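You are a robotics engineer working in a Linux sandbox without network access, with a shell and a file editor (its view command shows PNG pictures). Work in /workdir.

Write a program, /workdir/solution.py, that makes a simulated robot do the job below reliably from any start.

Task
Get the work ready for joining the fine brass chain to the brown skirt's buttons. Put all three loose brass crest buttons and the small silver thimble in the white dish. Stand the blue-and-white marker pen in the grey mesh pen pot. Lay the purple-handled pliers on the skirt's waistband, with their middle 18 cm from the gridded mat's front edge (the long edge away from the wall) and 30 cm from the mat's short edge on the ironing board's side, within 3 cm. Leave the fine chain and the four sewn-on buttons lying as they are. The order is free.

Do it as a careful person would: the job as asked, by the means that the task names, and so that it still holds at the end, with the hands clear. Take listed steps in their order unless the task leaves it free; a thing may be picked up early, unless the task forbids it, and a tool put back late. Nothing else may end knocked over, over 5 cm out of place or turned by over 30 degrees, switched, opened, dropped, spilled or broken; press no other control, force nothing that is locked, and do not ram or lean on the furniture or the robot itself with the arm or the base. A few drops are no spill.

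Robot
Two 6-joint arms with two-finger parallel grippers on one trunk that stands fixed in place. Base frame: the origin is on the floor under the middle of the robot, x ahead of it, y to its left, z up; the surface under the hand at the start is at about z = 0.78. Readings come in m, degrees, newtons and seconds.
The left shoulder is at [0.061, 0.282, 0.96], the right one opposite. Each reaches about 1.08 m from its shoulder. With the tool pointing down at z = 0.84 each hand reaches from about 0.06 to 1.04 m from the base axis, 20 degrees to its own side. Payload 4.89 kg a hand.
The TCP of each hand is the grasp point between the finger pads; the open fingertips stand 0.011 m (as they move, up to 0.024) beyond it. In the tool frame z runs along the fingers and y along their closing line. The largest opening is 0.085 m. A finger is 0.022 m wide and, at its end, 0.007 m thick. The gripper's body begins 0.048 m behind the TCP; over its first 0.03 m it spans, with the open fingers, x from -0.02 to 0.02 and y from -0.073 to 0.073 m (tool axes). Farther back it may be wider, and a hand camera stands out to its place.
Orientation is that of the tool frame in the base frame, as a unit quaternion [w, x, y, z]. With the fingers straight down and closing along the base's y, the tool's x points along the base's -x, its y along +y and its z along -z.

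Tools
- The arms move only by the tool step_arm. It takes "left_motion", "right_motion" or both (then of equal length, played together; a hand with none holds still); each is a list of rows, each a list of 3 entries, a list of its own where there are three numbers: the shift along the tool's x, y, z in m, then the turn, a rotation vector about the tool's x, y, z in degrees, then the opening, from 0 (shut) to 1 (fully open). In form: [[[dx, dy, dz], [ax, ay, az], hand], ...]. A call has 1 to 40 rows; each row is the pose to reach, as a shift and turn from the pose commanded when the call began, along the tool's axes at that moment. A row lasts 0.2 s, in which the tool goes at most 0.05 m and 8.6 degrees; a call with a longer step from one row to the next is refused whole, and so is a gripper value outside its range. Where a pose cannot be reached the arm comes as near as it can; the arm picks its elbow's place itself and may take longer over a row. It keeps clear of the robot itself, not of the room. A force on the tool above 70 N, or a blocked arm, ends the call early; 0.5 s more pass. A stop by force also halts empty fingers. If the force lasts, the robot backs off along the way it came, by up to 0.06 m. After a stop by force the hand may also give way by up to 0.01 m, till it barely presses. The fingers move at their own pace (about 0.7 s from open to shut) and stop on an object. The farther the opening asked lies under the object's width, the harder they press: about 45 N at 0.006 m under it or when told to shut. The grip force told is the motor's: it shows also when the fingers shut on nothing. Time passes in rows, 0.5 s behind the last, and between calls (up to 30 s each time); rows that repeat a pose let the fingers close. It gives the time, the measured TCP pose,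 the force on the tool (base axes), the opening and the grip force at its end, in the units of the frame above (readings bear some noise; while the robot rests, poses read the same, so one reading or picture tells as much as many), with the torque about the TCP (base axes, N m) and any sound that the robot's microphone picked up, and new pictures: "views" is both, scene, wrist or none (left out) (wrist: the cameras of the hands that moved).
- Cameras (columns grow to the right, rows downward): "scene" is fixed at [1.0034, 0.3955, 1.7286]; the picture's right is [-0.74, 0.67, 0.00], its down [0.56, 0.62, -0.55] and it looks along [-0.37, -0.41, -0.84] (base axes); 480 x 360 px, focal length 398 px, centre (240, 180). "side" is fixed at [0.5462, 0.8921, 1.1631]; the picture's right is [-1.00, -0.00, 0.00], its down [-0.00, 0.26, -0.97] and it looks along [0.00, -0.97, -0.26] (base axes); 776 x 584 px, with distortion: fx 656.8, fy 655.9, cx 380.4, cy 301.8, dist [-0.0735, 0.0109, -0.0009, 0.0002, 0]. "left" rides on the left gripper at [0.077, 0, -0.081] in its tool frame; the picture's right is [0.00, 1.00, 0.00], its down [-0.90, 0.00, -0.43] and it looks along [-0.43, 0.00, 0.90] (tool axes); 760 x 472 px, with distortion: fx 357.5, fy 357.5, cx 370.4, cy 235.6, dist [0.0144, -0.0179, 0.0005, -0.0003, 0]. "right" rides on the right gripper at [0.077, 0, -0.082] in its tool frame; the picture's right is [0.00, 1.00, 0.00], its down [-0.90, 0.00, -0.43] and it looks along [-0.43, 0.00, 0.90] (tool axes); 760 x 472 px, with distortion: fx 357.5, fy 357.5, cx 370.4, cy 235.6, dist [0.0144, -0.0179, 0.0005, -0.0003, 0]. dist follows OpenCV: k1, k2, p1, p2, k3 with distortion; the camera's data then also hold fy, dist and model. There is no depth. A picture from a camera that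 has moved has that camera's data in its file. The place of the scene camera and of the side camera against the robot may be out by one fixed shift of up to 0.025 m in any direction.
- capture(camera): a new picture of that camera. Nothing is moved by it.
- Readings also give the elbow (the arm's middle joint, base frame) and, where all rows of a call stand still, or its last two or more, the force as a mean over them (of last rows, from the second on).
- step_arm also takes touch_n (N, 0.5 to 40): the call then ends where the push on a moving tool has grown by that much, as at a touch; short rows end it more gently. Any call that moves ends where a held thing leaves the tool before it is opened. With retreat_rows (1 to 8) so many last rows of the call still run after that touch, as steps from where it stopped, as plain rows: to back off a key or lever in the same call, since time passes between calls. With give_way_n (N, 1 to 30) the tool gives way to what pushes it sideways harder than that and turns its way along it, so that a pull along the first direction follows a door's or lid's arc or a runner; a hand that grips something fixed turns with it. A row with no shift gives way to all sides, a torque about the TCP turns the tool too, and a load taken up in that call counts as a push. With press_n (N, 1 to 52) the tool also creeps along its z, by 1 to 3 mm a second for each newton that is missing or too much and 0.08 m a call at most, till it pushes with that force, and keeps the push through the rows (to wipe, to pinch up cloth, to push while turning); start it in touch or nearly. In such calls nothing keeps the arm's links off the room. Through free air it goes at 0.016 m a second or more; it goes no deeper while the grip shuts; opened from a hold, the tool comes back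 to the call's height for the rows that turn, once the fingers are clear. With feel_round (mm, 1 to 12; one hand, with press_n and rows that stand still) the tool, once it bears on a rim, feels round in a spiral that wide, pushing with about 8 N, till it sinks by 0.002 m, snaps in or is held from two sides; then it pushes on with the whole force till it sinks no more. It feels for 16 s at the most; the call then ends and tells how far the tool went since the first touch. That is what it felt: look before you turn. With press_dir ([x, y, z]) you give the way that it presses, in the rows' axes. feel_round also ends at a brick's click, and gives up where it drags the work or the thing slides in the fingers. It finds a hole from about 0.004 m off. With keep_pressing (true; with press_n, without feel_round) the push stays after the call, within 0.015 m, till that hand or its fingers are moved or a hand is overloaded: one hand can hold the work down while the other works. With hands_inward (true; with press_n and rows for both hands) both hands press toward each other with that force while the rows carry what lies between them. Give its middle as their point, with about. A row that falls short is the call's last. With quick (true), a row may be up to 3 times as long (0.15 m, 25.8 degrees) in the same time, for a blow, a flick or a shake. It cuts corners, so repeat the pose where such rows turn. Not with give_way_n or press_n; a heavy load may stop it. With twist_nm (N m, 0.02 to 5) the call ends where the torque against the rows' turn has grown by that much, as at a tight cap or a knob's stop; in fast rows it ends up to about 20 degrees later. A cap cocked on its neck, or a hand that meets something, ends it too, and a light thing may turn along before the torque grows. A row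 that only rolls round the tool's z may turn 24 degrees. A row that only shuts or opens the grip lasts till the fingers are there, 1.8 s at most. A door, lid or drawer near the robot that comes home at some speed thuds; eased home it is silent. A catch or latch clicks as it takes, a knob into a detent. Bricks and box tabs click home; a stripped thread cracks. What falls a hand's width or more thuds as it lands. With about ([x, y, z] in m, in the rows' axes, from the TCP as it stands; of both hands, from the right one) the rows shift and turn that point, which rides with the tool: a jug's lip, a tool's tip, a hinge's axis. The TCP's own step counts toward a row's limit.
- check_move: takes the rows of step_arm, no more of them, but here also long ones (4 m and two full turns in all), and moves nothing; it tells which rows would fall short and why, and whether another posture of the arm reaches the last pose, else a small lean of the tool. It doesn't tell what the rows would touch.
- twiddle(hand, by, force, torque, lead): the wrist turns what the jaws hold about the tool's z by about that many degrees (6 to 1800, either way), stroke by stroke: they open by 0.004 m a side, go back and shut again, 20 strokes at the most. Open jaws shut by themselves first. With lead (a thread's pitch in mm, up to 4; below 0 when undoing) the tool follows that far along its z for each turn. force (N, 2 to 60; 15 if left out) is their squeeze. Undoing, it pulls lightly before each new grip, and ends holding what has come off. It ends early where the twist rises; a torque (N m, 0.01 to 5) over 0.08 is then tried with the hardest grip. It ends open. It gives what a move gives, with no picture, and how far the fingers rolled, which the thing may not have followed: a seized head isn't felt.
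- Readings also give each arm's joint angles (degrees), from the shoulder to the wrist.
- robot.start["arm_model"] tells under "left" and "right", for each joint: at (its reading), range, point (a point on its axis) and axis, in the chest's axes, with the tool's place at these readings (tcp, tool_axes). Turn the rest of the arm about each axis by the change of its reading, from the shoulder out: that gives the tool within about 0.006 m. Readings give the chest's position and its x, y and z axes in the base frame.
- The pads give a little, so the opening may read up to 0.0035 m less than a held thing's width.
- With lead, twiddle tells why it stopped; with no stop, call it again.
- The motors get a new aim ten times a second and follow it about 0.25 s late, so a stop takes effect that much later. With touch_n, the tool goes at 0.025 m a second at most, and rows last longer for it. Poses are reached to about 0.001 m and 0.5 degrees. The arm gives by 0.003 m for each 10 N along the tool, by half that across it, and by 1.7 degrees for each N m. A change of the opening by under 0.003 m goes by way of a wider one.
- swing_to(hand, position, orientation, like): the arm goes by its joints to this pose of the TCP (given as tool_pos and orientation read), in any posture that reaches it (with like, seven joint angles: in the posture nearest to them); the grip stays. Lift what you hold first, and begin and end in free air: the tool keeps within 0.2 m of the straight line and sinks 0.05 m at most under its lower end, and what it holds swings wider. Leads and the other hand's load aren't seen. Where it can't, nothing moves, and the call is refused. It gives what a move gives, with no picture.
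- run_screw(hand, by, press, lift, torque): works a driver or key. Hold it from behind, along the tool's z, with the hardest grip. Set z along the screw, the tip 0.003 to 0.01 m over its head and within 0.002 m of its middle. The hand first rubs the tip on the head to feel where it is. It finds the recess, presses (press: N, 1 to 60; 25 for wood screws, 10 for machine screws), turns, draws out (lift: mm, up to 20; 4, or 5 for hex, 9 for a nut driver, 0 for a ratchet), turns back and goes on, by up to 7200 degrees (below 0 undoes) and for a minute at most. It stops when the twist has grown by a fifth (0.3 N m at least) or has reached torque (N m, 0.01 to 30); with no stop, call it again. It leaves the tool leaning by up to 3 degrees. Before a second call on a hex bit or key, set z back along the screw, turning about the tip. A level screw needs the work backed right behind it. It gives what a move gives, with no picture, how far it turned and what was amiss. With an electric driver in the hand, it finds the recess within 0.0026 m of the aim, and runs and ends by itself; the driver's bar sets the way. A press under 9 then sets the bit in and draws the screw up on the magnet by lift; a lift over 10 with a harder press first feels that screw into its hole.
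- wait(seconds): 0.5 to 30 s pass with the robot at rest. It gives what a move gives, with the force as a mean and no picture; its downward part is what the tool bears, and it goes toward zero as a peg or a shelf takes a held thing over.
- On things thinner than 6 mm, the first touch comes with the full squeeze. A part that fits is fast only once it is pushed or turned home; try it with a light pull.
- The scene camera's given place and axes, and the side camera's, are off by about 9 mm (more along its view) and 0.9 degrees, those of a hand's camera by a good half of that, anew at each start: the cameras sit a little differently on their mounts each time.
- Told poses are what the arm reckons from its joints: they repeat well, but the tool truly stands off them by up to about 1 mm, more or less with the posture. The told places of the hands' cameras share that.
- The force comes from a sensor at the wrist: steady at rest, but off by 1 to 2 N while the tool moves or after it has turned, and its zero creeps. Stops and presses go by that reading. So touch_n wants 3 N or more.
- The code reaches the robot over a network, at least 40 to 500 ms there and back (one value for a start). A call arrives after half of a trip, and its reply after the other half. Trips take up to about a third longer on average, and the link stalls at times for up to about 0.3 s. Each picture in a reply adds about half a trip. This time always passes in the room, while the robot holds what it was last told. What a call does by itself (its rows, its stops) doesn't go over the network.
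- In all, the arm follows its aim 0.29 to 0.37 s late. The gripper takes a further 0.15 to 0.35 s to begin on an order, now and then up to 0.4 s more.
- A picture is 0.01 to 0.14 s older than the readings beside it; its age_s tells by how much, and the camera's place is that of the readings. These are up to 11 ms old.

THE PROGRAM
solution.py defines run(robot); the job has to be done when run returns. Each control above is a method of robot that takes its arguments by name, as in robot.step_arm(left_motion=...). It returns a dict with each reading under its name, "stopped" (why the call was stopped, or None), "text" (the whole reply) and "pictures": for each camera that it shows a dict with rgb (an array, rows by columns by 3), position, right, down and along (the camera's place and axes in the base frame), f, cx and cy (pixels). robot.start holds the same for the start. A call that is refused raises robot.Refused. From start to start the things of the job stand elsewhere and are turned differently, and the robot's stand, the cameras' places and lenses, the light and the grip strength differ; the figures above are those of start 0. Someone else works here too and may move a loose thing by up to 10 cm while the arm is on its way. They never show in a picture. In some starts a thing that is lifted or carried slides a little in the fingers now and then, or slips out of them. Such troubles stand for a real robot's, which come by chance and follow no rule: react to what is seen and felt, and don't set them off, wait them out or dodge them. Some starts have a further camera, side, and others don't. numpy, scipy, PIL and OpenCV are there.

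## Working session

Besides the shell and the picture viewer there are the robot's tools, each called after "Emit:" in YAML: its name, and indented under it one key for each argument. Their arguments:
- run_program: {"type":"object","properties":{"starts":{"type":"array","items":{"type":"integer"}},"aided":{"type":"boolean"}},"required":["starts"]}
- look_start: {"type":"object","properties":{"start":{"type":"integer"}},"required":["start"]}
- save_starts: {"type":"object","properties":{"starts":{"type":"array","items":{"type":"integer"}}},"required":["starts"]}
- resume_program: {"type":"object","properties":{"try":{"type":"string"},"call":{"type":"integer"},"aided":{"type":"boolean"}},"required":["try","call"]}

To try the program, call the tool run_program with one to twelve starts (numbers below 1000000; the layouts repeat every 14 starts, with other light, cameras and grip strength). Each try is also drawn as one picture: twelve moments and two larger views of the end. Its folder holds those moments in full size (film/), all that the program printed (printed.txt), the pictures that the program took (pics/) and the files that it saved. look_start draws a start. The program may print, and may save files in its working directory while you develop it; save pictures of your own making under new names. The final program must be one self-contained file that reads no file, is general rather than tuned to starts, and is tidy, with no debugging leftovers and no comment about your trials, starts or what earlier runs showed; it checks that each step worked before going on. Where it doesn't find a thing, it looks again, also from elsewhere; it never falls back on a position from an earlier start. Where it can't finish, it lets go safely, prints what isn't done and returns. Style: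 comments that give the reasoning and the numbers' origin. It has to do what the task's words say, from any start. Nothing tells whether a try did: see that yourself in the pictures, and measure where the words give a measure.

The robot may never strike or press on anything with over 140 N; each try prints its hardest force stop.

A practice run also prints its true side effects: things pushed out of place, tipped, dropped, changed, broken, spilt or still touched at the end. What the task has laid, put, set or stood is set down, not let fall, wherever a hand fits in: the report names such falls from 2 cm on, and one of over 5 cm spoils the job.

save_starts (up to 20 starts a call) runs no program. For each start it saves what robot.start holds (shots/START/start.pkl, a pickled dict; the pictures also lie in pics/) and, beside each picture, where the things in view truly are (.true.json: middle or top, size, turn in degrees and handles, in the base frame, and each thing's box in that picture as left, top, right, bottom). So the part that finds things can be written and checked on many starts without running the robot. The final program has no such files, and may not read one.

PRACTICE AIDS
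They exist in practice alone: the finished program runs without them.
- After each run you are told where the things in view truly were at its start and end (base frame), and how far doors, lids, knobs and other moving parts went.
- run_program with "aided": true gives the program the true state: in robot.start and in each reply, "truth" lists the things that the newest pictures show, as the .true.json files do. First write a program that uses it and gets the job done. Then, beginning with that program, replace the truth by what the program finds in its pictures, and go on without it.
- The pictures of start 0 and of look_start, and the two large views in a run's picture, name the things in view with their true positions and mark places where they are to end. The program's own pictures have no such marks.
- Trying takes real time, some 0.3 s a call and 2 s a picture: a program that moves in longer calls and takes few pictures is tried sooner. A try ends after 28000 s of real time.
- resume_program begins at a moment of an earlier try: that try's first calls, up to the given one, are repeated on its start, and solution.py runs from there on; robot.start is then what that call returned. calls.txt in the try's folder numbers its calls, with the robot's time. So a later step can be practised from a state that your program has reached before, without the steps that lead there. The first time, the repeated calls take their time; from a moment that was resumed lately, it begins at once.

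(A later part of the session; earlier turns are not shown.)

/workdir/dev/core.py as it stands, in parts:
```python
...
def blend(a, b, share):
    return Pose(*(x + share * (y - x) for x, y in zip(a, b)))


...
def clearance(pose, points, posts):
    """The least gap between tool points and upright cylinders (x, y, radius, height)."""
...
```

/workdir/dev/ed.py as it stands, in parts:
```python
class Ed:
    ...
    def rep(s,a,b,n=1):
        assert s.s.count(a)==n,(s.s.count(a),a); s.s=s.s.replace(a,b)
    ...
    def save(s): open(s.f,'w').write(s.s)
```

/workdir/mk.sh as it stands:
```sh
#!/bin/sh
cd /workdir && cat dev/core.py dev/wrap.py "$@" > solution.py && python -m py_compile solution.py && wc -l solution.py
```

```bash
cd /workdir && sed -n 800,1183p dev/core.py
```

```text
    def confirm(self, name, view):
        """The dish or the pot as a view shows it; None if it has left and must be searched for."""
        self.seen[name] = find([view], name, *window(self.seen[name][0].xy, 0.04))[:1]
        return self.seen[name][0] if self.seen[name] else None

    def has_goal(self, hand, goal):
        """Whether the dish, the pot or the place on the mat is known, after a search if need be."""
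        if goal == "mat":
            self.pliers_place = self.pliers_place or find_pliers_place(hand.survey(self.posts()))
            return self.pliers_place is not None
        if not self.seen[goal]:
            self.search_all(hand, goal)
        return bool(self.seen[goal])

    def survey(self):
        self.left.park([])
        views = self.search_all(self.right, "pot", "pliers", "marker")
        self.right.park([])
        views += self.search_all(self.left, "dish", "button", "thimble")
        self.pliers_place = find_pliers_place(views)
        self.left.grip(0.0)
        self.shut_width = self.left.width

    # ------------------------------------------------------------ taking things

    def go_above(self, hand, spot, grips, opening, above):
        """Go above the best of the grips and give it; None if none has room and is in reach.

        grips come in the order of preference; 5 mm of room for the open hand is enough.
        """
        points, others = hand_points(opening), self.posts(but=spot)
        rooms = [min(clearance(grip, points, others), 0.005) for grip in grips]
        ranked = sorted(zip(rooms, grips), key=lambda pair: -round(pair[0], 3))
        grip = next((grip for room, grip in ranked if room > -0.001
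                     and hand.reaches(*hand.route(raised(grip, above), others), grip)), None)
        hand.opening = opening
        return grip if grip and hand.travel(raised(grip, above), others) else None

    def pull_clear(self, hand, name, spot):
        """Shift a long thing that lies too near another for its proper grip.

        The hand pinches one of its ends and leans out from there. It goes sideways or away from
        the table's edge, and just far enough: the taller a neighbour, the more room it takes.
        """
        frame, others = [heading(spot.yaw), heading(spot.yaw + 90)], self.posts(but=spot)
        grips = [leaning_grip(spot.xy + end, yaw, lean)
                 for yaw in sorted((spot.yaw, wrap(spot.yaw + 180)), key=abs)
                 for end in np.array(ENDS[name]) @ frame for lean in (-GRIP_LEAN, GRIP_LEAN)]
        grip = self.go_above(hand, spot, grips, 0.036, 0.04)
        middles = np.array([(*post[:2], TABLE) for post in self.posts() if post not in others])
        if not grip or not hand.take(grip, 0.002, (0.0,), (0.002, 0.026), middles):
            return
        here, points = hand.pose, np.r_[hand_points(hand.width), hand.load.points]
        widened = [(x, y, radius + 0.02 + 0.7 * height, 1) for x, y, radius, height in others]
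        places = [here._replace(pos=here.pos + [*(far * heading(way)), 0])
                  for far in (0.04, 0.07, 0.10, 0.13) for way in (90, -90, 60, -60, 30, -30, 0)]
        places = [place for place in places if all(
            clearance(blend(here, place, share / 12), points, others) > 0 for share in range(1, 13))]
        place = max(places, default=here,
                    key=lambda place: min(clearance(place, hand.load.points, widened), 0))
        hand.move(place, 0.015)
        if not hand.set_down(raised(hand.pose, hand.load.pose.pos[2] - here.pos[2])):
            self.put_back(hand)

    def approach(self, hand, name, spot, grips, opening, above):
        """Go above the best grip and look; gives the grip and where the thing now is, or None."""
        grip = self.go_above(hand, spot, grips, opening, above)
        if not grip:
            if name in ENDS:
                self.pull_clear(hand, name, spot)
            self.search_near(hand, name, spot.xy)
            return None
        if name == "thimble" and self.thimble_tipped:
            return grip, spot                   # from this near, its outline is too skewed to go by
        view = hand.look()
        found = find([view], name, *window(spot.xy, 0.016), 0.8)        # it is expected just here
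        if name == "button":
            found = [button._replace(yaw=loop_direction(view, button.xy)) for button in found]
        self.seen[name] = found[:1] + [other for other in self.seen[name] if other is not spot]
        if not found:
            self.search_near(hand, name, spot.xy)
            return None
        turned = abs(wrap(found[0].yaw - spot.yaw)) > 10 and name in FLAT
        if turned or np.linalg.norm(found[0].xy - spot.xy) > 0.007:
            return None                         # the grip was chosen for another place
        return grip, found[0]

    def take_button(self, hand, spot, failures):
        """By its loop: one look tells how to turn the hand, and the turned hand looks again."""
        def grip_at(xy, yaw):
            return pose_at(xy, tip_reach(0.03), yaw)

        def skew(yaw):
            return wrap_line(spot.yaw + turn - yaw)

        turn, back_off = BUTTON_TRIES[failures % len(BUTTON_TRIES)]
        for _ in range(2):
            yaws = sorted(range(-135, 136, 5), key=lambda yaw: (round(abs(skew(yaw))), abs(yaw)))
            ready = self.approach(hand, "button", spot, [grip_at(spot.xy, yaw) for yaw in yaws],
                                  0.03, 0.02)
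            if not ready:
                return False
            grip, spot = ready
            if abs(skew(grip.yaw)) < 8:
                break
        yaw = grip.yaw + np.clip(skew(grip.yaw) / 2, -10, 10)       # between the two looks
        # Closing in stages keeps the pads slow. A held loop reads 0.8 mm or more, a rim 21 mm.
        widths = (self.shut_width + 0.0003, 0.024)
        return hand.take(grip_at(spot.xy, yaw), back_off, (0.014, 0.006, 0.0), widths,
                         np.array([[*spot.xy, TABLE + MAT_THICK]]))

    def take_thimble(self, hand, spot, failures):
        def grip_at(xy, yaw):
            return pose_at(xy, tip_reach(0.04), yaw)

        if self.thimble_tipped:                 # across it if there is room
            yaws = [wrap(spot.yaw + turn) for turn in (0, 180, 90, 270)]
            yaws = sorted(yaws[:2], key=abs) + yaws[2:]
        else:
            yaws = sorted(range(-90, 91, 15), key=lambda yaw: abs(yaw - wrap_line(45 * failures)))
        # The fingertips are to pass over the buttons in the dish. But once it has been handled it
        # may lie on its side, and then they must get under its middle.
        back_off = 0.003 if self.thimble_handled else 0.009
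        ready = self.approach(hand, "thimble", spot, [grip_at(spot.xy, yaw) for yaw in yaws],
                              0.04, 0.035)
        if not ready:
            return False
        grip, spot = ready
        self.thimble_handled = True
        taken = hand.take(grip_at(spot.xy, grip.yaw), back_off, (0.025, 0.010), (0.012, 0.025),
                          np.array([[*spot.xy, TABLE]]))
        if not taken:
            self.search_near(hand, "thimble", spot.xy)
        return taken

    def take_pliers(self, hand, spot, failures):
        """By the neck, where the guards are 25 mm wide and the weight is about in balance."""
        def grip_at(spot, yaw):
            return pose_at(spot.xy - PLIERS_NECK * heading(spot.yaw), tip_reach(opening), yaw)

        opening = 0.038 if failures % 2 else 0.045
        grips = [grip_at(spot, spot.yaw + turn) for turn in (0, -180, 180)]
        ready = self.approach(hand, "pliers", spot, grips, opening, 0.045)
        if not ready:
            return False
        grip, seen = ready
        outline = np.r_[handles(3), strip(0, 32, 0)] @ [heading(seen.yaw), heading(seen.yaw + 90)]
        # The fingertips reach up to 2.5 mm farther as they close.
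        return hand.take(grip_at(seen, grip.yaw + wrap(seen.yaw - spot.yaw)), 0.0025, (0.018,),
                         (0.0205, 0.032), np.c_[seen.xy + outline, np.full(len(outline), TABLE)])

    def take_marker(self, hand, spot, failures):
        """Near its cap if there is room, else near its other end; yaw points to the held end."""
        def grip_at(xy, yaw):
            return leaning_grip(xy + MARKER_HOLD * heading(yaw), yaw, GRIP_LEAN)

        grips = [grip_at(spot.xy, spot.yaw + turn) for turn in (0, -360, 360, -180, 180)
                 if abs(spot.yaw + turn) < 220]
        ready = self.approach(hand, "marker", spot, grips, 0.032 if failures % 2 else 0.04, 0.04)
        if not ready:
            return False
        grip, seen = ready
        yaw = grip.yaw + wrap(seen.yaw - spot.yaw)
        line = seen.xy + np.outer(np.linspace(-MARKER_HALF, MARKER_HALF, 15), heading(yaw))
        return hand.take(grip_at(seen.xy, yaw), 0.0028, (0.0,), (0.012, 0.026),
                         np.c_[line, np.full(len(line), TABLE)])

    # ------------------------------------------------------------ putting things

    def free_spot(self):
        """The direction of a spot on the dish's floor with no button on it, or the roomiest."""
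        def room(angle):
            return min([0.021] + [np.linalg.norm(DISH_SPOT * heading(angle) - button)
                                  for button in self.in_dish])

        return max((90, -90, 0, 180, 45, -45, 135, -135), key=room)

    def put_in_dish(self, hand, name):
        """It is let go 2 mm over the floor, since a push on the slope would tip the light dish.
        Round the thimble the fingers stand along the dish's rim, where they have most room."""
        angle = self.free_spot()
        spot, underside = DISH_SPOT * heading(angle), hand.load.points[0]
        yaw = np.clip(hand.pose.yaw, -90, 90) if name == "button" else wrap_line(angle)
        dish = self.seen["dish"][0]
        for _ in range(2):
            above = pose_at(dish.xy + spot, CARRY, yaw, 0, underside)
            dish = hand.travel(above, self.posts()) and self.confirm("dish", hand.look())
            if not dish:
                return False
            if np.linalg.norm(dish.xy + spot - above.pos[:2]) < 0.008:
                break
        if not hand.set_down(pose_at(dish.xy + spot, DISH_FLOOR + 0.002, yaw, 0, underside),
                             0.012 if name == "button" else 0.05):
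            return False
        if name == "button":
            hand.grip(0.03)                     # a loop that clings to a pad comes off down here
            self.look_in_dish(hand)
        else:
            self.thimble_put = True
        return True

    def put_pliers(self, hand, _):
        """Lay them along the waistband, nose to its near end, which keeps the handles off the
        sewn buttons. They travel over the mat's bare front strip, never over the chain."""
        place = self.pliers_place
        ahead, along = heading(place.yaw), heading(place.yaw + 90)
        nose = hand.axes @ (hand.load.points[-1] * [1, 1, 0])
        yaw = place.yaw + (-90 if nose[:2] @ heading(hand.pose.yaw) > 0 else 90)
        # 6 mm of the 30 that are allowed go toward the band's middle, to have more of them on it.
        end = place.xy + (0.006 - PLIERS_MIDDLE + PLIERS_NECK) * along
        turning = end - 0.11 * ahead
        entry = turning + ((hand.pose.pos[:2] - turning) @ along) * along
        grip = hand.load.pose.pos[2] - TABLE
        stops = [pose_at(end, grip + 0.022, yaw)]
        if np.linalg.norm(hand.pose.pos[:2] - end) > 0.08:
            stops[:0] = [pose_at(entry, grip + 0.016, hand.pose.yaw),
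                         pose_at(turning, grip + 0.022, yaw)]
        # The band lies 7 mm high; the fingertips stay just off it, so they can't ruck the cloth.
        return (all(hand.travel(stop, self.posts()) for stop in stops)
                and hand.set_down(pose_at(end, tip_reach(hand.width) + 0.008, yaw)))

    def put_marker(self, hand, _):
        foot = hand.load.points[0] + [0, 0, 0.009] @ tool_axes(*hand.load.pose[1:])
        for _ in range(3):
            xy = self.seen["pot"][0].xy
            # The hand that leans back must not crowd its own shoulder, so try yaws to the side.
            for yaw in (0, 30, -30, 60, -60, 90, -90, 120, -120):
                # The marker hangs under the camera, so the pot is looked at from beside it.
                watch = pose_at(xy + 0.04 * heading(yaw) + 0.07 * heading(yaw - 90), 0.22, yaw)
                hang = pose_at(xy, POT_RIM + 0.025, yaw, POT_LEAN, foot)
                if hand.reaches(*hand.route(watch, self.posts()), hang, raised(hang, -0.13)):
                    break
            else:
                return False
            pot = hand.travel(watch, self.posts()) and self.confirm("pot", hand.look())
            if not pot:
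                return False
            if not hand.move(pose_at(pot.xy, POT_RIM + 0.025, yaw, POT_LEAN, foot), 0.025):
                return False
            # Down by touch all the way: the foot must meet the pot's floor, not its rim.
            hand.move(pose_at(pot.xy, -0.008, yaw, POT_LEAN, foot), 0.005, touch=3)
            if (hand.pose.pos + hand.axes @ foot)[2] < TABLE + 0.03:
                self.pot_filled = True
                hand.release(0.08, gap=0.025)
                return True
            if hand.dropped or not hand.move(raised(hand.pose, 0.06), 0.02):
                break
        return False

    def put_back(self, hand):
        """Let go safely: a thing still in the hand is set down where it was taken."""
        if hand.load is not None and not hand.dropped:
            hand.travel(raised(hand.load.pose, 0.03), self.posts())
            hand.set_down(hand.load.pose)
        if hand.load is not None:               # what has slid may still hang by an edge
            hand.release(0.02, gap=0.02)

    # ------------------------------------------------------------ checking

    def look_in_dish(self, hand):
        """Count the buttons in the dish; gives the view, or None if the dish is gone."""
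        for _ in range(2):
            if not self.has_goal(hand, "dish"):
                break
            view = hand.look_down(self.seen["dish"][0].xy, 0.11, np.clip(hand.pose.yaw, -90, 90),
                                  self.posts())
            dish = self.confirm("dish", view)
            if dish:
                # The hand's shade dims their rings, but on white nothing else looks like brass.
                found = find([view], "button", *window(dish.xy, 0.045), 0.7)
                self.in_dish = [spot.xy - dish.xy for spot in found if self.belongs("button", spot)]
                return view
        return None

    def buttons_done(self, hand):
        return self.look_in_dish(hand) is not None and len(self.in_dish) >= BUTTONS

    def thimble_done(self, hand):
        """However it lies, it is the only thing in the dish that is neither smooth nor brass."""
        view = self.look_in_dish(hand)
        if view is None:
            return False
        res, area = 0.001, window(self.seen["dish"][0].xy, 0.04)
        colour, seen = mosaic([view], *area, 0.010, res)
        x, y = grid(*window((0, 0), 0.04), res)
        bare = seen & (np.hypot(x, y) < 0.036)
        for button in self.in_dish:
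            bare &= np.hypot(x - button[0], y - button[1]) > 0.0135
        rough = np.hypot(*edge_field(view.plan(*area, 0.010, res)[0])) > 0.6
        metal = np.float32(bare & rough & (colour[..., 1] < 0.015))
        # It fills two thirds or more of a square of its own size; glints and shade, under half.
        return cv2.boxFilter(metal, -1, (19, 19)).max() > 0.57

    def pliers_done(self, hand):
        view = hand.look_down(self.pliers_place.xy, 0.18, 0, self.posts())
        found = find([view], "pliers", *window(self.pliers_place.xy, 0.1))
        return bool(found) and self.belongs("pliers", found[0])

    def marker_done(self, hand):
        """Seen from above there is blue in the pot's mouth, and no marker lying beside it."""
        for yaw in (0, 60):
            if not self.has_goal(hand, "pot"):
                break
            view = hand.look_down(self.seen["pot"][0].xy + 0.03 * heading(yaw), 0.27, yaw,
                                  self.posts())
            pot = self.confirm("pot", view)
            if pot:
                colour, seen = mosaic([view], *window(pot.xy, 0.05), POT_RIM, 0.001)
                blue = (paints(colour)["blue"] * seen > 0.6).sum()      # mm2; its end has 300
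                # One that lies fits by about 0.9, one that leans in the pot by up to 0.65.
                if blue > 60 and not find([view], "marker", *window(pot.xy, 0.12), 1.25):
                    return True
        return False

    # ------------------------------------------------------------ the steps

    def carry_out(self, hand, name, goal, take, put, done, tries):
        """Take and put things of one kind until a look shows the step done."""
        failures = searches = 0
        for _ in range(tries):
            if not self.has_goal(hand, goal):
                return False
            if not self.seen[name]:
                if done(hand):
                    return True
                if searches == 2:
                    return False
                searches += 1
                self.search_all(hand, name)
            elif take(hand, self.seen[name][0], failures):
                failures, self.seen[name] = 0, self.seen[name][1:]
                if not put(hand, name):
                    self.put_back(hand)
                    self.search_near(hand, name, hand.pose.pos[:2])
            else:
                failures += 1
                if failures % len(BUTTON_TRIES) == 0:       # give the other buttons their turn
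                    self.seen[name] = self.seen[name][1:] + self.seen[name][:1]
        return not self.seen[name] and done(hand)

    def run(self, undone):
        """The thimble follows the flat buttons and the marker follows the pliers, so that
        nothing tall is in a hand's way. Each step is checked once more after all the others."""
        steps = [(self.left, "button", "dish", self.take_button, self.put_in_dish,
                  self.buttons_done, 40),
                 (self.left, "thimble", "dish", self.take_thimble, self.put_in_dish,
                  self.thimble_done, 10),
                 (self.right, "pliers", "mat", self.take_pliers, self.put_pliers,
                  self.pliers_done, 10),
                 (self.right, "marker", "pot", self.take_marker, self.put_marker,
                  self.marker_done, 10)]
        self.survey()
        working = self.left
        for hand, name, *step in steps + steps[::-1]:
            if hand is not working:
                working.park(self.posts())
                working = hand
            undone.add(name)
            if self.carry_out(hand, name, *step):
                undone.discard(name)
        working.park(self.posts())


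STEPS = {"button": "all three loose buttons in the dish", "thimble": "the thimble in the dish",
         "pliers": "the pliers on the waistband", "marker": "the marker in the pen pot"}


def run(robot):
    job, undone = Job(robot), set(STEPS)
    try:
        job.run(undone)
    except robot.Refused as refusal:
        print("The robot refused to go on:", refusal)
        for hand in (job.left, job.right):
            try:
                job.put_back(hand)
                hand.park(job.posts())
            except robot.Refused:
                print(f"The {hand.side} hand could not be cleared.")
    for name in sorted(undone):
        print("Not done, or not seen to be done:", STEPS[name])
    if not undone:
        print("All done and checked.")
```

```bash
cd /workdir && cat dev/wrap.py && cat summ.py | head -60 && cat dev/ed.py
```

```text
# ======================= development wrapper =======================
import json, sys, traceback, time as _time
_LOG, _KNOWN, _EV, _J = [], {}, open('events.txt', 'w'), {}
_N = {'button': 'spare crest button', 'thimble': 'thimble', 'dish': 'white dish', 'pot': 'pen pot', 'marker': 'fabric marker', 'pliers': 'chain-nose pliers'}
_S = dict(t=0, depth=0, short=[], held=None)
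def _ev(*a): print('%6.1f' % _S['t'], '  ' * _S['depth'], *a, file=_EV, flush=True)
def _f(x):
    if isinstance(x, Spot): return 'S(%.4f,%.4f,%.0f|%.2f)' % (*x.xy, x.yaw, x.score)
    if isinstance(x, Pose): return 'P(%.4f,%.4f,%.4f,%.0f,%.0f)' % (*x.pos, x.yaw, x.lean)
    if isinstance(x, Hand): return x.side[0]
    if isinstance(x, View): return 'v%d' % x.i
    if isinstance(x, (list, tuple)): return '[' + ' '.join(map(_f, x[:4])) + ('..' if len(x) > 4 else '') + ']'
    if isinstance(x, np.ndarray): return str(np.round(x, 4)) if x.size < 7 else 'arr'
    if isinstance(x, float): return '%.4g' % x
    return getattr(x, '__name__', str(x))
def _trace(cls, name):
    old = getattr(cls, name)
    def new(self, *a, **k):
        if name == 'take':
            T = min(sum(_KNOWN.values(), []) or [dict(centre=[9] * 3)], key=lambda t: np.linalg.norm(a[0].pos[:2] - t['centre'][:2]))
            _ev('TRUE', T.get('name'), T['centre'], T.get('yaw'), T.get('tilt'), 'rel=%.0f' % wrap_line(a[0].yaw - (T.get('yaw') or 0)))
        if name == 'release': _S['held'] = False
        _ev(name, *map(_f, a)); _S['depth'] += 1
        try: r = old(self, *a, **k)
        finally: _S['depth'] -= 1
        _ev(' ->', name, _f(r), _f(self.seen[a[0]]) if name == 'note' else ('w=%.4f' % self.width if cls is Hand else ''))
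        code = {'take': 'g', 'search_near': 'near', 'search_all': 'ALL', 'put_back': 'back', 'pull_clear': 'PULL'}.get(name) or (name.split('_')[-1][:3] if name.startswith('put_') else name[:3].upper() + '?' if name.endswith('_done') else None)
        if code: _S['short'].append(code + ('' if name.startswith('search') or name in ('put_back', 'pull_clear') else '+' if r else '-'))
        return r
    new.__name__ = name; setattr(cls, name, new)
for _n in 'pull_clear note search_near search_all confirm approach take_button take_thimble take_pliers take_marker put_in_dish put_pliers put_marker put_back look_in_dish buttons_done thimble_done pliers_done marker_done'.split(): _trace(Job, _n)
for _n in 'take set_down release park'.split(): _trace(Hand, _n)
def _watch(truth, tcp=None):
    for n in _N.values():
        T = [t for t in truth if t['name'] == n]
        K = _KNOWN.setdefault(n, [])
        free = list(range(len(K))); d = lambda a, b: np.linalg.norm(np.subtract(a['centre'], b['centre']))
        for t in sorted(T, key=lambda t: min([d(t, o) for o in K] + [9])):
            if len(K) < (3 if 'button' in n else 1) and (not free or min(d(t, K[i]) for i in free) > .01): K.append(t); continue
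            if not free: continue
            i = min(free, key=lambda i: d(t, K[i])); free.remove(i)
            near = tcp is not None and min(np.linalg.norm(tcp - x['centre']) for x in (t, K[i])) < .07
            if d(t, K[i]) > .006 and not (near and _S['held']): _ev('MOVED', n, K[i]['centre'], '->', t['centre'], t.get('yaw'), t.get('tilt'))
            if d(t, K[i]) > .03 and not near and not _S['held']: _S['short'].append('!' + n.split()[-1])
            K[i] = t
_find = find
def find(views, name, lo, hi, strictness=1.0, slack=0.0):
    r = _find(views, name, lo, hi, strictness, slack); K = _KNOWN.get(_N.get(name.split()[-1]), [])
    e = lambda s: min([(np.linalg.norm(s.xy - t['centre'][:2]), np.round((s.xy - t['centre'][:2]) * 1000, 1).tolist()) for t in K] + [(9, '')])[1]
    _ev('find', name, _f(views[-1]), len(views), *['%s%s' % (_f(s), e(s)) for s in r[:5]]); return r
_ftt = find_tipped_thimble
def find_tipped_thimble(views, lo, hi):
    r = _ftt(views, lo, hi); _ev('find tipped', _f(views[-1]), len(views), *map(_f, r[:5]), _KNOWN.get('thimble', [{}])[0].get('centre')); return r
_step = Hand.step
def _step2(self, rows, **o):
    t0 = _time.time(); r = _step(self, rows, **o); _S['t'] = self.state['time']; _S['held'] = self.load is not None
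    if r and 'as much as was asked' not in r: _ev('STOP', r[:90], _f(self.pose)); _S['short'].append('STOP(%s)' % r[:22])
    elif r: _ev('touch', _f(self.pose))
    for l in self.state['text'].split('\n'):
        if 'sound' in l.lower(): _ev(l)
    if _time.time() - t0 > 15: _ev('slow call', round(_time.time() - t0))
    if self.state.get('truth'): _watch(self.state['truth'], self.pose.pos)
    return r
Hand.step = _step2
_travel = Hand.travel
def _travel2(self, goal, posts):
    r = _travel(self, goal, posts)
    if not r: _ev('travel failed', _f(goal), _f(self.pose), 'w=%.4f' % self.width); _S['short'].append('drop' if self.dropped else 'SHORT')
    return r
Hand.travel = _travel2
class _Rob:
    def __init__(s, r): s._r = r
    def __getattr__(s, n): return getattr(s._r, n)
    def capture(s, camera): _S['cap'] = s._r.capture(camera=camera); return _S['cap']
_look = Hand.look
def _look2(self):
    v = _look(self); c = _S['cap']; P = c['pictures'][self.side]; v.i = k = len(_LOG); truth = c.get('truth') or []
    _watch(truth, self.pose.pos)
    tag = '<'.join([f.name for f in traceback.extract_stack()[::-1] if f.name not in ('new', '_look2', '<listcomp>', 'look_down')][:3])
    cv2.imwrite('d%03d.png' % k, P['rgb'][..., ::-1])
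    _LOG.append(dict(tag=tag, side=self.side, tcp=self.pose.pos.tolist(), R=self.axes.tolist(), w=self.width, held=self.load is not None, truth=truth,
        mount=None if self.mount is None else self.mount.tolist(), wood=None if self.wood is None else self.wood.tolist(), cam={a: np.asarray(b).tolist() for a, b in P.items() if a not in ('rgb', 'model')}))
    json.dump(_LOG, open('log.json', 'w')); return v
Hand.look = _look2
_run = run
def run(robot):
    _watch(robot.start.get('truth') or [])
    try: _run(_Rob(robot))
    finally: print(*_S['short'], 't=%.0f' % _S['t'])
import pickle,json,glob,sys
for s in map(int,sys.argv[1:]):
    d=pickle.load(open(f'shots/{s}/start.pkl','rb'))
    print('---',s,list(d['pictures']),d['left_tool_pos'],d['right_tool_pos'],d['left_orientation'],d['chest position'], 'scene',d['pictures']['scene']['position'], 'f',d['pictures']['left']['f'],d['pictures']['left']['rgb'].shape)
    seen={}
    for f in glob.glob(f'shots/{s}/pics/*.true.json'):
        for t in json.load(open(f))['things']:
            seen.setdefault((t['name'],tuple(t['centre'])),[t,[]])[1].append(f.split('_')[-1].split('.')[0])
    for k in sorted(seen):
        t,c=seen[k]
        print('  ',k[0],t['centre'],t.get('size',''),t.get('yaw',''),t.get('tilt',''),t.get('corners','') if 'skirt' in k[0] else '',t.get('now',''),','.join(sorted(x[:2] for x in c)))
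class Ed:
    def __init__(s,f='/workdir/dev/core.py'): s.f=f; s.s=open(f).read()
    def rep(s,a,b,n=1):
        assert s.s.count(a)==n,(s.s.count(a),a); s.s=s.s.replace(a,b)
    def between(s,a,b,new):
        i=s.s.index(a); j=s.s.index(b,i); s.s=s.s[:i]+new+s.s[j:]
    def save(s): open(s.f,'w').write(s.s)
```

```bash
cd /workdir && python - <<'E'
import sys; sys.path.insert(0,'dev')
from ed import Ed
e=Ed()
e.rep('''        places = [place for place in places if all(
            clearance(blend(here, place, share / 12), points, others) > 0 for share in range(1, 13))]
''','''        places = [place for place in places
                  if all(clearance(blend(here, place, share), points, others) > 0
                         for share in np.linspace(0, 1, 13)[1:])]
''')
e.save()
E
awk 'length > 100 {print FILENAME": "FNR": "length}' dev/core.py; ./mk.sh
```

```text
1275 solution.py
```

Emit:
run_program:
  starts: [53,54,62,63,64,65,66,67]
  aided: true

```text
start 53: the program ran to its end; ended at 481 s after 304 calls; force stops 0; side effects: none; picture: runs/030_start53/film.png
truly, at the start (base frame, m): spare crest button middle [0.73, 0.2, 0.785], turned -70.0 degrees; white dish middle [0.543, 0.063, 0.79], turned -41.0 degrees; spare crest button middle [0.715, 0.16, 0.785], turned 40.0 degrees; spare crest button middle [0.785, 0.21, 0.785], turned -150.0 degrees; thimble middle [0.624, 0.184, 0.791], turned -34.0 degrees; fabric marker middle [0.598, -0.26, 0.789], turned 129.0 degrees; pen pot middle [0.616, -0.534, 0.829], turned -30.0 degrees; chain-nose pliers middle [0.62, -0.151, 0.784], turned 0.0 degrees; gathered skirt middle [0.942, -0.205, 0.786], its own corners [[0.798, -0.052, 0.789], [0.814, -0.362, 0.788], [1.197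, -0.477, 0.783], [1.19, 0.055, 0.783]], 100% lying open; fine brass chain middle [0.868, -0.138, 0.788]; chain-nose pliers grip middle [0.618, -0.13, 0.783], turned to 17.0 degrees (shut 17.0, open 0.0)
truly, at the end (base frame, m): spare crest button middle [0.541, 0.079, 0.787], turned -69.0 degrees; white dish middle [0.543, 0.063, 0.79], turned -41.0 degrees; spare crest button middle [0.534, 0.06, 0.788], turned 39.0 degrees; spare crest button middle [0.542, 0.045, 0.787], turned -149.0 degrees; thimble middle [0.559, 0.062, 0.795], turned -27.0 degrees; fabric marker middle [0.62, -0.528, 0.845], turned 44.0 degrees; pen pot middle [0.618, -0.534, 0.829], turned -30.0 degrees; chain-nose pliers middle [0.853, -0.348, 0.788], turned -78.0 degrees; gathered skirt middle [0.942, -0.205, 0.786], its own corners [[0.798, -0.052, 0.789], [0.814, -0.362, 0.786], [1.197, -0.477, 0.783], [1.19, 0.055, 0.783]], 100% lying open; fine brass chain middle [0.868, -0.138, 0.788]
truly, parts that move: chain-nose pliers grip turns from 17 (shut) to 0 (open) degrees: 17 at the start, 1.2 to 17 on the way, 16 at the end; ring side turns from 0 (shut) to -30 (open) degrees: -0 at the start, -0 to -0 on the way, -0 at the end; ring side turns from 0 (shut) to -30 (open) degrees: 0 at the start, 0 to 0 on the way, 0 at the end; ring side turns from 0 (shut) to -30 (open) degrees: -0 at the start, -0 to -0 on the way, -0 at the end
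All done and checked.
ALL ALL g+ dis+ g+ dis+ BUT?- ALL g+ dis+ BUT?- ALL BUT?+ g+ dis+ THI?+ g+ pli+ PLI?+ g+ STOP(stopped in row 29 (rig) mar- back near MAR?+ MAR?+ PLI?+ THI?+ BUT?+ t=481

start 54: the program ran to its end; ended at 525 s after 298 calls; force stops 0; side effects: none; picture: runs/030_start54/film.png
truly, at the start (base frame, m): spare crest button middle [0.73, 0.2, 0.785], turned -70.0 degrees; white dish middle [0.59, 0.092, 0.79], turned 21.0 degrees; spare crest button middle [0.715, 0.16, 0.785], turned 40.0 degrees; spare crest button middle [0.785, 0.21, 0.785], turned -150.0 degrees; thimble middle [0.531, 0.375, 0.791], turned 169.0 degrees; fabric marker middle [0.481, -0.229, 0.789], turned 13.0 degrees; pen pot middle [0.548, -0.496, 0.829], turned 68.0 degrees; chain-nose pliers middle [0.59, -0.103, 0.784], turned 0.0 degrees; gathered skirt middle [0.942, -0.205, 0.786], its own corners [[0.798, -0.052, 0.789], [0.814, -0.362, 0.788], [1.197, -0.477, 0.783], [1.19, 0.055, 0.783]], 100% lying open; fine brass chain middle [0.868, -0.138, 0.788]
truly, at the end (base frame, m): spare crest button middle [0.588, 0.109, 0.787], turned -70.0 degrees; white dish middle [0.59, 0.092, 0.79], turned 21.0 degrees; spare crest button middle [0.587, 0.077, 0.787], turned 41.0 degrees; spare crest button middle [0.571, 0.093, 0.787], turned -151.0 degrees; thimble middle [0.606, 0.093, 0.795], turned 170.0 degrees; fabric marker middle [0.569, -0.496, 0.851], turned -1.0 degrees; pen pot middle [0.548, -0.496, 0.829], turned 68.0 degrees; chain-nose pliers middle [0.851, -0.347, 0.788], turned -81.0 degrees; gathered skirt middle [0.942, -0.205, 0.786], its own corners [[0.798, -0.052, 0.789], [0.814, -0.362, 0.786], [1.197, -0.477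, 0.783], [1.19, 0.055, 0.783]], 100% lying open; fine brass chain middle [0.868, -0.138, 0.788]
truly, parts that move: chain-nose pliers grip turns from 17 (shut) to 0 (open) degrees: 17 at the start, -0 to 17 on the way, 16.2 at the end; ring side turns from 0 (shut) to -30 (open) degrees: -0 at the start, -0 to -0 on the way, -0 at the end
All done and checked.
ALL ALL g+ dis+ g+ dis+ g+ dis+ BUT?+ g+ dis+ THI?+ g+ STOP(stopped in row 9 (righ) drop pli- back near STOP(stopped in row 4 (righ) g- g+ STOP(stopped in row 10 (rig) drop pli- back near g+ STOP(stopped in row 9 (righ) drop pli- back near g+ pli+ PLI?+ g+ mar+ MAR?+ MAR?+ PLI?+ THI?+ BUT?+ t=525

start 62: the program ran to its end; ended at 384 s after 231 calls; force stops 0; side effects: none; picture: runs/030_start62/film.png
truly, at the start (base frame, m): spare crest button middle [0.78, 0.3, 0.785], turned -70.0 degrees; white dish middle [0.51, 0.174, 0.79], turned 8.0 degrees; spare crest button middle [0.765, 0.26, 0.785], turned 40.0 degrees; spare crest button middle [0.835, 0.31, 0.785], turned -150.0 degrees; thimble middle [0.686, 0.216, 0.791], turned 40.0 degrees; fabric marker middle [0.608, 0.03, 0.789], turned 146.0 degrees; pen pot middle [0.634, -0.156, 0.829], turned -80.0 degrees; chain-nose pliers middle [0.603, -0.045, 0.784], turned 0.0 degrees; gathered skirt middle [0.992, -0.105, 0.786], its own corners [[0.848, 0.048, 0.789], [0.864, -0.262, 0.788], [1.247, -0.377, 0.783], [1.24, 0.155, 0.783]], 100% lying open; fine brass chain middle [0.918, -0.038, 0.788]; chain-nose pliers grip middle [0.601, -0.024, 0.783], turned to 17.0 degrees (shut 17.0, open 0.0)
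truly, at the end (base frame, m): spare crest button middle [0.508, 0.191, 0.787], turned -70.0 degrees; white dish middle [0.51, 0.174, 0.79], turned 8.0 degrees; spare crest button middle [0.508, 0.157, 0.787], turned 39.0 degrees; spare crest button middle [0.492, 0.174, 0.787], turned -150.0 degrees; thimble middle [0.526, 0.175, 0.795], turned 42.0 degrees; fabric marker middle [0.642, -0.157, 0.846], turned 13.0 degrees; pen pot middle [0.635, -0.156, 0.829], turned -80.0 degrees; chain-nose pliers middle [0.899, -0.252, 0.788], turned -78.0 degrees; gathered skirt middle [0.992, -0.105, 0.786], its own corners [[0.848, 0.048, 0.789], [0.864, -0.262, 0.786], [1.247, -0.377, 0.783], [1.24, 0.155, 0.783]], 100% lying open; fine brass chain middle [0.918, -0.038, 0.788]
truly, parts that move: chain-nose pliers grip turns from 17 (shut) to 0 (open) degrees: 17 at the start, 8.9 to 17.7 on the way, 17.7 at the end; ring side turns from 0 (shut) to -30 (open) degrees: 0 at the start, 0 to 0 on the way, 0 at the end; ring side turns from 0 (shut) to -30 (open) degrees: -0 at the start, -0 to -0 on the way, -0 at the end; ring side turns from 0 (shut) to -30 (open) degrees: 0 at the start, 0 to 0 on the way, 0 at the end; ring side turns from 0 (shut) to -30 (open) degrees: 0 at the start, 0 to 0 on the way, 0 at the end
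All done and checked.
ALL ALL g+ dis+ g+ dis+ g+ dis+ BUT?+ g+ dis+ THI?+ g+ pli+ PLI?+ g+ STOP(stopped in row 30 (rig) mar- back near MAR?+ MAR?+ PLI?+ THI?+ BUT?+ t=384

start 63: the program ran to its end; ended at 356 s after 217 calls; force stops 0; side effects: none; picture: runs/030_start63/film.png
truly, at the start (base frame, m): spare crest button middle [0.73, 0.25, 0.785], turned -70.0 degrees; white dish middle [0.532, 0.408, 0.79], turned -20.0 degrees; spare crest button middle [0.715, 0.21, 0.785], turned 40.0 degrees; spare crest button middle [0.785, 0.26, 0.785], turned -150.0 degrees; thimble middle [0.531, 0.496, 0.791], turned -155.0 degrees; fabric marker middle [0.472, 0.057, 0.789], turned 162.0 degrees; pen pot middle [0.513, -0.375, 0.829], turned -6.0 degrees; chain-nose pliers middle [0.603, -0.018, 0.784], turned 0.0 degrees; gathered skirt middle [0.942, -0.155, 0.786], its own corners [[0.798, -0.002, 0.789], [0.814, -0.312, 0.788], [1.197, -0.427, 0.783], [1.19, 0.105, 0.783]], 100% lying open; fine brass chain middle [0.868, -0.088, 0.788]; chain-nose pliers grip middle [0.601, 0.003, 0.783], turned to 17.0 degrees (shut 17.0, open 0.0); sewn crest button middle [0.82, -0.111, 0.786], turned -89.0 degrees; sewn crest button middle [0.827, -0.205, 0.787], turned -93.0 degrees; sewn crest button middle [0.855, -0.11, 0.786], turned -58.0 degrees; sewn crest button middle [0.861, -0.204, 0.786], turned -97.0 degrees
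truly, at the end (base frame, m): spare crest button middle [0.531, 0.394, 0.787], turned -64.0 degrees; white dish middle [0.532, 0.408, 0.79], turned -20.0 degrees; spare crest button middle [0.531, 0.423, 0.787], turned 39.0 degrees; spare crest button middle [0.547, 0.408, 0.787], turned -151.0 degrees; thimble middle [0.516, 0.409, 0.795], turned -111.0 degrees; fabric marker middle [0.532, -0.375, 0.851], turned 0.0 degrees; pen pot middle [0.513, -0.375, 0.829], turned -6.0 degrees; chain-nose pliers middle [0.852, -0.301, 0.788], turned -79.0 degrees; gathered skirt middle [0.942, -0.155, 0.786], its own corners [[0.798, -0.002, 0.789], [0.814, -0.312, 0.786], [1.197, -0.427, 0.783], [1.19, 0.105, 0.783]], 100% lying open; fine brass chain middle [0.868, -0.088, 0.788]
truly, parts that move: chain-nose pliers grip turns from 17 (shut) to 0 (open) degrees: 17 at the start, 1.5 to 17.5 on the way, 17.5 at the end; ring side turns from 0 (shut) to -30 (open) degrees: 0 at the start, 0 to 0 on the way, 0 at the end; ring side turns from 0 (shut) to -30 (open) degrees: -0 at the start, -0 to -0 on the way, -0 at the end
All done and checked.
ALL ALL g+ dis+ g+ dis+ g+ dis+ BUT?+ g+ dis+ THI?+ g+ pli+ PLI?+ g+ mar+ MAR?+ MAR?+ PLI?+ THI?+ BUT?+ t=356

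start 64: the program ran to its end; ended at 360 s after 220 calls; force stops 0; side effects: none; picture: runs/030_start64/film.png
truly, at the start (base frame, m): spare crest button middle [0.78, 0.3, 0.785], turned -70.0 degrees; white dish middle [0.647, 0.176, 0.79], turned 6.0 degrees; spare crest button middle [0.765, 0.26, 0.785], turned 40.0 degrees; spare crest button middle [0.835, 0.31, 0.785], turned -150.0 degrees; thimble middle [0.682, 0.537, 0.791], turned 14.0 degrees; fabric marker middle [0.633, -0.285, 0.789], turned -172.0 degrees; pen pot middle [0.486, -0.101, 0.829], turned 96.0 degrees; chain-nose pliers middle [0.605, -0.018, 0.784], turned 0.0 degrees; gathered skirt middle [0.992, -0.105, 0.786], its own corners [[0.848, 0.048, 0.789], [0.864, -0.261, 0.788], [1.247, -0.377, 0.783], [1.24, 0.156, 0.783]], 100% lying open; fine brass chain middle [0.918, -0.038, 0.788]; chain-nose pliers grip middle [0.603, 0.003, 0.783], turned to 17.0 degrees (shut 17.0, open 0.0)
truly, at the end (base frame, m): spare crest button middle [0.645, 0.161, 0.787], turned -65.0 degrees; white dish middle [0.647, 0.176, 0.79], turned 6.0 degrees; spare crest button middle [0.662, 0.175, 0.787], turned 40.0 degrees; spare crest button middle [0.646, 0.191, 0.787], turned -149.0 degrees; thimble middle [0.63, 0.176, 0.795], turned 12.0 degrees; fabric marker middle [0.506, -0.1, 0.851], turned 0.0 degrees; pen pot middle [0.486, -0.101, 0.829], turned 96.0 degrees; chain-nose pliers middle [0.902, -0.251, 0.788], turned -79.0 degrees; gathered skirt middle [0.992, -0.105, 0.786], its own corners [[0.848, 0.048, 0.789], [0.864, -0.262, 0.786], [1.247, -0.377, 0.783], [1.24, 0.156, 0.783]], 100% lying open; fine brass chain middle [0.918, -0.038, 0.788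]
truly, parts that move: chain-nose pliers grip turns from 17 (shut) to 0 (open) degrees: 17 at the start, -0 to 17.5 on the way, 17.5 at the end; ring side turns from 0 (shut) to -30 (open) degrees: 0 at the start, 0 to 0 on the way, 0 at the end; ring side turns from 0 (shut) to -30 (open) degrees: -0 at the start, -0 to -0 on the way, -0 at the end; ring side turns from 0 (shut) to -30 (open) degrees: 0 at the start, 0 to 0 on the way, 0 at the end; ring side turns from 0 (shut) to -30 (open) degrees: 0 at the start, 0 to 0 on the way, 0 at the end; ring side turns from 0 (shut) to -30 (open) degrees: 0 at the start, 0 to 0 on the way, 0 at the end; ring side turns from 0 (shut) to -30 (open) degrees: 0 at the start, 0 to 0 on the way, 0 at the end
All done and checked.
ALL ALL g+ dis+ STOP(stopped in row 1 (left) g+ dis+ g+ dis+ BUT?+ g+ dis+ THI?+ g+ pli+ PLI?+ g+ mar+ MAR?+ MAR?+ PLI?+ THI?+ BUT?+ t=360

start 65: the program ran to its end; ended at 502 s after 295 calls; force stops 0; side effects: none; picture: runs/030_start65/film.png
truly, at the start (base frame, m): spare crest button middle [0.78, 0.25, 0.785], turned -70.0 degrees; white dish middle [0.508, 0.321, 0.79], turned -100.0 degrees; spare crest button middle [0.765, 0.21, 0.785], turned 40.0 degrees; spare crest button middle [0.835, 0.26, 0.785], turned -150.0 degrees; thimble middle [0.57, 0.436, 0.791], turned -6.0 degrees; fabric marker middle [0.609, -0.101, 0.789], turned 13.0 degrees; pen pot middle [0.586, -0.281, 0.829], turned 10.0 degrees; chain-nose pliers middle [0.599, 0.016, 0.784], turned 0.0 degrees; gathered skirt middle [0.992, -0.155, 0.786], its own corners [[0.848, -0.002, 0.789], [0.864, -0.311, 0.788], [1.247, -0.427, 0.783], [1.24, 0.106, 0.783]], 100% lying open;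 fine brass chain middle [0.918, -0.088, 0.788]; chain-nose pliers grip middle [0.597, 0.037, 0.783], turned to 17.0 degrees (shut 17.0, open 0.0)
truly, at the end (base frame, m): spare crest button middle [0.507, 0.304, 0.787], turned -75.0 degrees; white dish middle [0.508, 0.321, 0.79], turned -100.0 degrees; spare crest button middle [0.506, 0.336, 0.787], turned 40.0 degrees; spare crest button middle [0.49, 0.321, 0.787], turned -150.0 degrees; thimble middle [0.524, 0.321, 0.795], turned -7.0 degrees; fabric marker middle [0.606, -0.283, 0.851], turned -1.0 degrees; pen pot middle [0.586, -0.281, 0.829], turned 10.0 degrees; chain-nose pliers middle [0.902, -0.298, 0.788], turned -82.0 degrees; gathered skirt middle [0.992, -0.155, 0.786], its own corners [[0.848, -0.002, 0.789], [0.864, -0.312, 0.786], [1.247, -0.427, 0.783], [1.24, 0.106, 0.783]], 100% lying open; fine brass chain middle [0.918, -0.088, 0.788]
truly, parts that move: chain-nose pliers grip turns from 17 (shut) to 0 (open) degrees: 17 at the start, -0 to 17 on the way, 16.1 at the end; ring side turns from 0 (shut) to -30 (open) degrees: -0 at the start, -0 to -0 on the way, -0 at the end
All done and checked.
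ALL ALL g+ STOP(stopped in row 8 (left) drop dis- back near g+ dis+ g- g- g- g- g+ dis+ g+ dis+ BUT?+ g+ dis+ THI?+ g+ pli+ PLI?+ g+ mar+ MAR?+ MAR?+ PLI?+ THI?+ BUT?+ t=502

start 66: the program ran to its end; ended at 421 s after 233 calls; force stops 0; side effects: none; picture: runs/030_start66/film.png
truly, at the start (base frame, m): spare crest button middle [0.73, 0.25, 0.785], turned -70.0 degrees; white dish middle [0.519, 0.124, 0.79], turned 80.0 degrees; spare crest button middle [0.715, 0.21, 0.785], turned 40.0 degrees; spare crest button middle [0.785, 0.26, 0.785], turned -150.0 degrees; thimble middle [0.563, 0.281, 0.791], turned -158.0 degrees; fabric marker middle [0.626, -0.185, 0.789], turned -104.0 degrees; pen pot middle [0.436, -0.18, 0.829], turned -3.0 degrees; chain-nose pliers middle [0.571, -0.085, 0.784], turned 0.0 degrees; gathered skirt middle [0.942, -0.155, 0.786], its own corners [[0.798, -0.002, 0.789], [0.814, -0.312, 0.788], [1.197, -0.427, 0.783], [1.19, 0.105, 0.783]], 100% lying open; fine brass chain middle [0.868, -0.088, 0.788]; chain-nose pliers grip middle [0.569, -0.064, 0.783], turned to 17.0 degrees (shut 17.0, open 0.0); sewn crest button middle [0.82, -0.111, 0.786], turned -89.0 degrees; sewn crest button middle [0.827, -0.205, 0.787], turned -93.0 degrees; sewn crest button middle [0.855, -0.11, 0.786], turned -58.0 degrees
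truly, at the end (base frame, m): spare crest button middle [0.518, 0.108, 0.787], turned -69.0 degrees; white dish middle [0.519, 0.124, 0.79], turned 80.0 degrees; spare crest button middle [0.518, 0.14, 0.787], turned 39.0 degrees; spare crest button middle [0.534, 0.123, 0.787], turned -150.0 degrees; thimble middle [0.502, 0.124, 0.795], turned -157.0 degrees; fabric marker middle [0.457, -0.183, 0.851], turned -3.0 degrees; pen pot middle [0.436, -0.18, 0.829], turned -3.0 degrees; chain-nose pliers middle [0.852, -0.3, 0.788], turned -79.0 degrees; gathered skirt middle [0.942, -0.155, 0.786], its own corners [[0.798, -0.002, 0.789], [0.814, -0.312, 0.786], [1.197, -0.427, 0.783], [1.19, 0.105, 0.783]], 100% lying open; fine brass chain middle [0.868, -0.088, 0.788]
truly, parts that move: chain-nose pliers grip turns from 17 (shut) to 0 (open) degrees: 17 at the start, -0 to 17.3 on the way, 16.2 at the end; ring side turns from 0 (shut) to -30 (open) degrees: -0 at the start, -0 to -0 on the way, -0 at the end
All done and checked.
ALL ALL g+ dis+ g+ dis+ g+ dis+ BUT?+ g+ dis+ THI?+ near g+ pli+ PLI?+ g+ mar+ MAR?+ MAR?+ PLI?+ THI?+ BUT?+ t=421

start 67: the program ran to its end; ended at 428 s after 223 calls; force stops 0; side effects: none; picture: runs/030_start67/film.png
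truly, at the start (base frame, m): spare crest button middle [0.73, 0.2, 0.785], turned -70.0 degrees; white dish middle [0.543, 0.063, 0.79], turned -40.0 degrees; spare crest button middle [0.715, 0.16, 0.785], turned 40.0 degrees; spare crest button middle [0.785, 0.21, 0.785], turned -150.0 degrees; thimble middle [0.624, 0.184, 0.791], turned -34.0 degrees; fabric marker middle [0.598, -0.26, 0.789], turned 129.0 degrees; pen pot middle [0.616, -0.534, 0.829], turned -30.0 degrees; chain-nose pliers middle [0.62, -0.151, 0.784], turned 0.0 degrees; gathered skirt middle [0.942, -0.205, 0.786], its own corners [[0.798, -0.052, 0.789], [0.814, -0.361, 0.788], [1.197, -0.477, 0.783], [1.19, 0.056, 0.783]], 100% lying open; fine brass chain middle [0.868, -0.138, 0.788]; chain-nose pliers grip middle [0.618, -0.13, 0.783], turned to 17.0 degrees (shut 17.0, open 0.0)
truly, at the end (base frame, m): spare crest button middle [0.542, 0.048, 0.787], turned -69.0 degrees; white dish middle [0.543, 0.063, 0.79], turned -40.0 degrees; spare crest button middle [0.525, 0.061, 0.787], turned 41.0 degrees; spare crest button middle [0.541, 0.078, 0.787], turned -152.0 degrees; thimble middle [0.558, 0.063, 0.795], turned -32.0 degrees; fabric marker middle [0.636, -0.535, 0.851], turned 0.0 degrees; pen pot middle [0.616, -0.534, 0.829], turned -30.0 degrees; chain-nose pliers middle [0.851, -0.35, 0.788], turned -79.0 degrees; gathered skirt middle [0.942, -0.205, 0.786], its own corners [[0.798, -0.052, 0.789], [0.814, -0.362, 0.786], [1.197, -0.477, 0.783], [1.19, 0.056, 0.783]], 100% lying open; fine brass chain middle [0.868, -0.138, 0.788]
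truly, parts that move: chain-nose pliers grip turns from 17 (shut) to 0 (open) degrees: 17 at the start, 10.6 to 17.8 on the way, 17.8 at the end; ring side turns from 0 (shut) to -30 (open) degrees: -0 at the start, -0 to -0 on the way, -0 at the end; ring side turns from 0 (shut) to -30 (open) degrees: 0 at the start, 0 to 0 on the way, 0 at the end
All done and checked.
ALL ALL STOP(stopped in row 1 (left) g+ dis+ g+ dis+ g+ dis+ BUT?+ g+ dis+ THI?+ g+ pli+ PLI?+ g+ mar+ MAR?+ MAR?+ PLI?+ THI?+ BUT?+ t=428
```

```bash
cd /workdir && for s in 53 62; do echo == $s; grep -n "take_marker" runs/030_start$s/events.txt | head -1; awk '/take_marker/{p=1} p' runs/030_start$s/events.txt | cut -c1-190 | head -42; done
```

```text
== 53
211: 396.6  take_marker r S(0.5980,-0.2620,129|0.89) 0
 396.6  take_marker r S(0.5980,-0.2620,129|0.89) 0
 396.6    approach r marker S(0.5980,-0.2620,129|0.89) [P(0.5631,-0.2189,0.8047,129,30) P(0.6329,-0.3051,0.8047,-51,30)] 0.04 0.04
 404.2      find marker v54 1 S(0.5990,-0.2640,129|0.94)[1.0, -4.0]
 404.2     -> approach [P(0.5631,-0.2189,0.8047,129,30) S(0.5990,-0.2640,129|0.94)] 
 404.2    TRUE fabric marker [0.598, -0.26, 0.789] 129.0 0 rel=0
 404.2    take P(0.5641,-0.2209,0.8047,129,30) 0.0028 [0] [0.012 0.026] arr
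 407.7      touch P(0.5639,-0.2205,0.8050,129,30)
 412.0     -> take True w=0.0202
 412.0   -> take_marker True 
 412.0  put_marker r marker
 422.0    confirm pot v55
 422.0      find pot v55 1 S(0.6159,-0.5359,0|0.66)[-0.1, -1.9]
 422.0     -> confirm S(0.6159,-0.5359,0|0.66) 
 431.0    STOP stopped in row 29 (right hand): the held thing left the tool; the commanded pose is now th P(0.6234,-0.5367,0.9395,0,-48)
 431.0   -> put_marker False 
 431.0  put_back r
 431.0    release 0.02
 434.1     -> release None w=0.0202
 434.1   -> put_back None 
 434.1  search_near r marker [ 0.6085 -0.537 ]
 447.8    note marker [v56 v57 v58] [ 0.4585 -0.687 ] [ 0.7585 -0.387 ]
 447.8      find marker v58 3
 447.8     -> note None []
 447.8   -> search_near None 
 447.8  marker_done r
 452.9    confirm pot v59
 452.9      find pot v59 1 S(0.6182,-0.5347,0|0.60)[0.2, -0.7]
 452.9     -> confirm S(0.6182,-0.5347,0|0.60) 
 452.9    find marker v59 1
 452.9   -> marker_done True 
 452.9  marker_done r
 454.2    confirm pot v60
 454.2      find pot v60 1 S(0.6181,-0.5345,0|0.63)[0.1, -0.5]
 454.2     -> confirm S(0.6181,-0.5345,0|0.63) 
 454.2    find marker v60 1
 454.2   -> marker_done True 
 454.2  pliers_done r
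 458.9    find pliers v61 1 S(0.8660,-0.3690,-86|0.81)[13.0, -21.0]
 458.9   -> pliers_done True 
 458.9  park [[0.5436 0.06119 0.051 0.021] [0.5436 0.06119 0.03 0.027] [0.6181 -0.5345 0.042 0.098]]
 465.7   -> park None w=0.0853
 465.7  thimble_done l
== 62
165: 298.5  take_marker r S(0.6070,0.0290,144|0.98) 0
 298.5  take_marker r S(0.6070,0.0290,144|0.98) 0
 298.5    approach r marker S(0.6070,0.0290,144|0.98) [P(0.5621,0.0616,0.8047,144,30) P(0.5621,0.0616,0.8047,-216,30) P(0.6519,-0.0036,0.8047,-36,30)] 0.04 0.04
 306.9      find marker v32 1 S(0.6100,0.0270,146|0.97)[2.0, -3.0]
 306.9     -> approach [P(0.5621,0.0616,0.8047,144,30) S(0.6100,0.0270,146|0.97)] 
 306.9    TRUE fabric marker [0.608, 0.03, 0.789] 146.0 0 rel=0
 306.9    take P(0.5640,0.0580,0.8047,146,30) 0.0028 [0] [0.012 0.026] arr
 310.6      touch P(0.5640,0.0587,0.8051,146,30)
 315.1     -> take True w=0.0198
 315.1   -> take_marker True 
 315.1  put_marker r marker
 325.7    confirm pot v33
 325.7      find pot v33 1 S(0.6344,-0.1573,0|0.74)[0.4, -1.3]
 325.7     -> confirm S(0.6344,-0.1573,0|0.74) 
 335.0    STOP stopped in row 30 (right hand): the held thing left the tool; the commanded pose is now th P(0.6405,-0.1578,0.9363,-0,-48)
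 335.0   -> put_marker False 
 335.0  put_back r
 335.0    release 0.02
 338.2     -> release None w=0.0198
 338.2   -> put_back None 
 338.2  search_near r marker [ 0.6259 -0.158 ]
 351.8    note marker [v34 v35 v36] [ 0.4759 -0.308 ] [ 0.7759 -0.008 ]
 351.8      find marker v36 3
 351.8     -> note None []
 351.8   -> search_near None 
 351.8  marker_done r
 357.1    confirm pot v37
 357.1      find pot v37 1 S(0.6356,-0.1564,0|0.68)[0.6, -0.4]
 357.1     -> confirm S(0.6356,-0.1564,0|0.68) 
 357.1    find marker v37 1
 357.1   -> marker_done True 
 357.1  marker_done r
 358.5    confirm pot v38
 358.5      find pot v38 1 S(0.6336,-0.1567,0|0.71)[-1.4, -0.7]
 358.5     -> confirm S(0.6336,-0.1567,0|0.71) 
 358.5    find marker v38 1
 358.5   -> marker_done True 
 358.5  pliers_done r
 362.9    find pliers v39 1 S(0.9110,-0.2750,-87|0.98)[12.0, -23.0]
 362.9   -> pliers_done True 
 362.9  park [[0.508 0.1746 0.051 0.021] [0.508 0.1746 0.03 0.027] [0.6336 -0.1567 0.042 0.098]]
 369.7   -> park None w=0.0851
 369.7  thimble_done l
```

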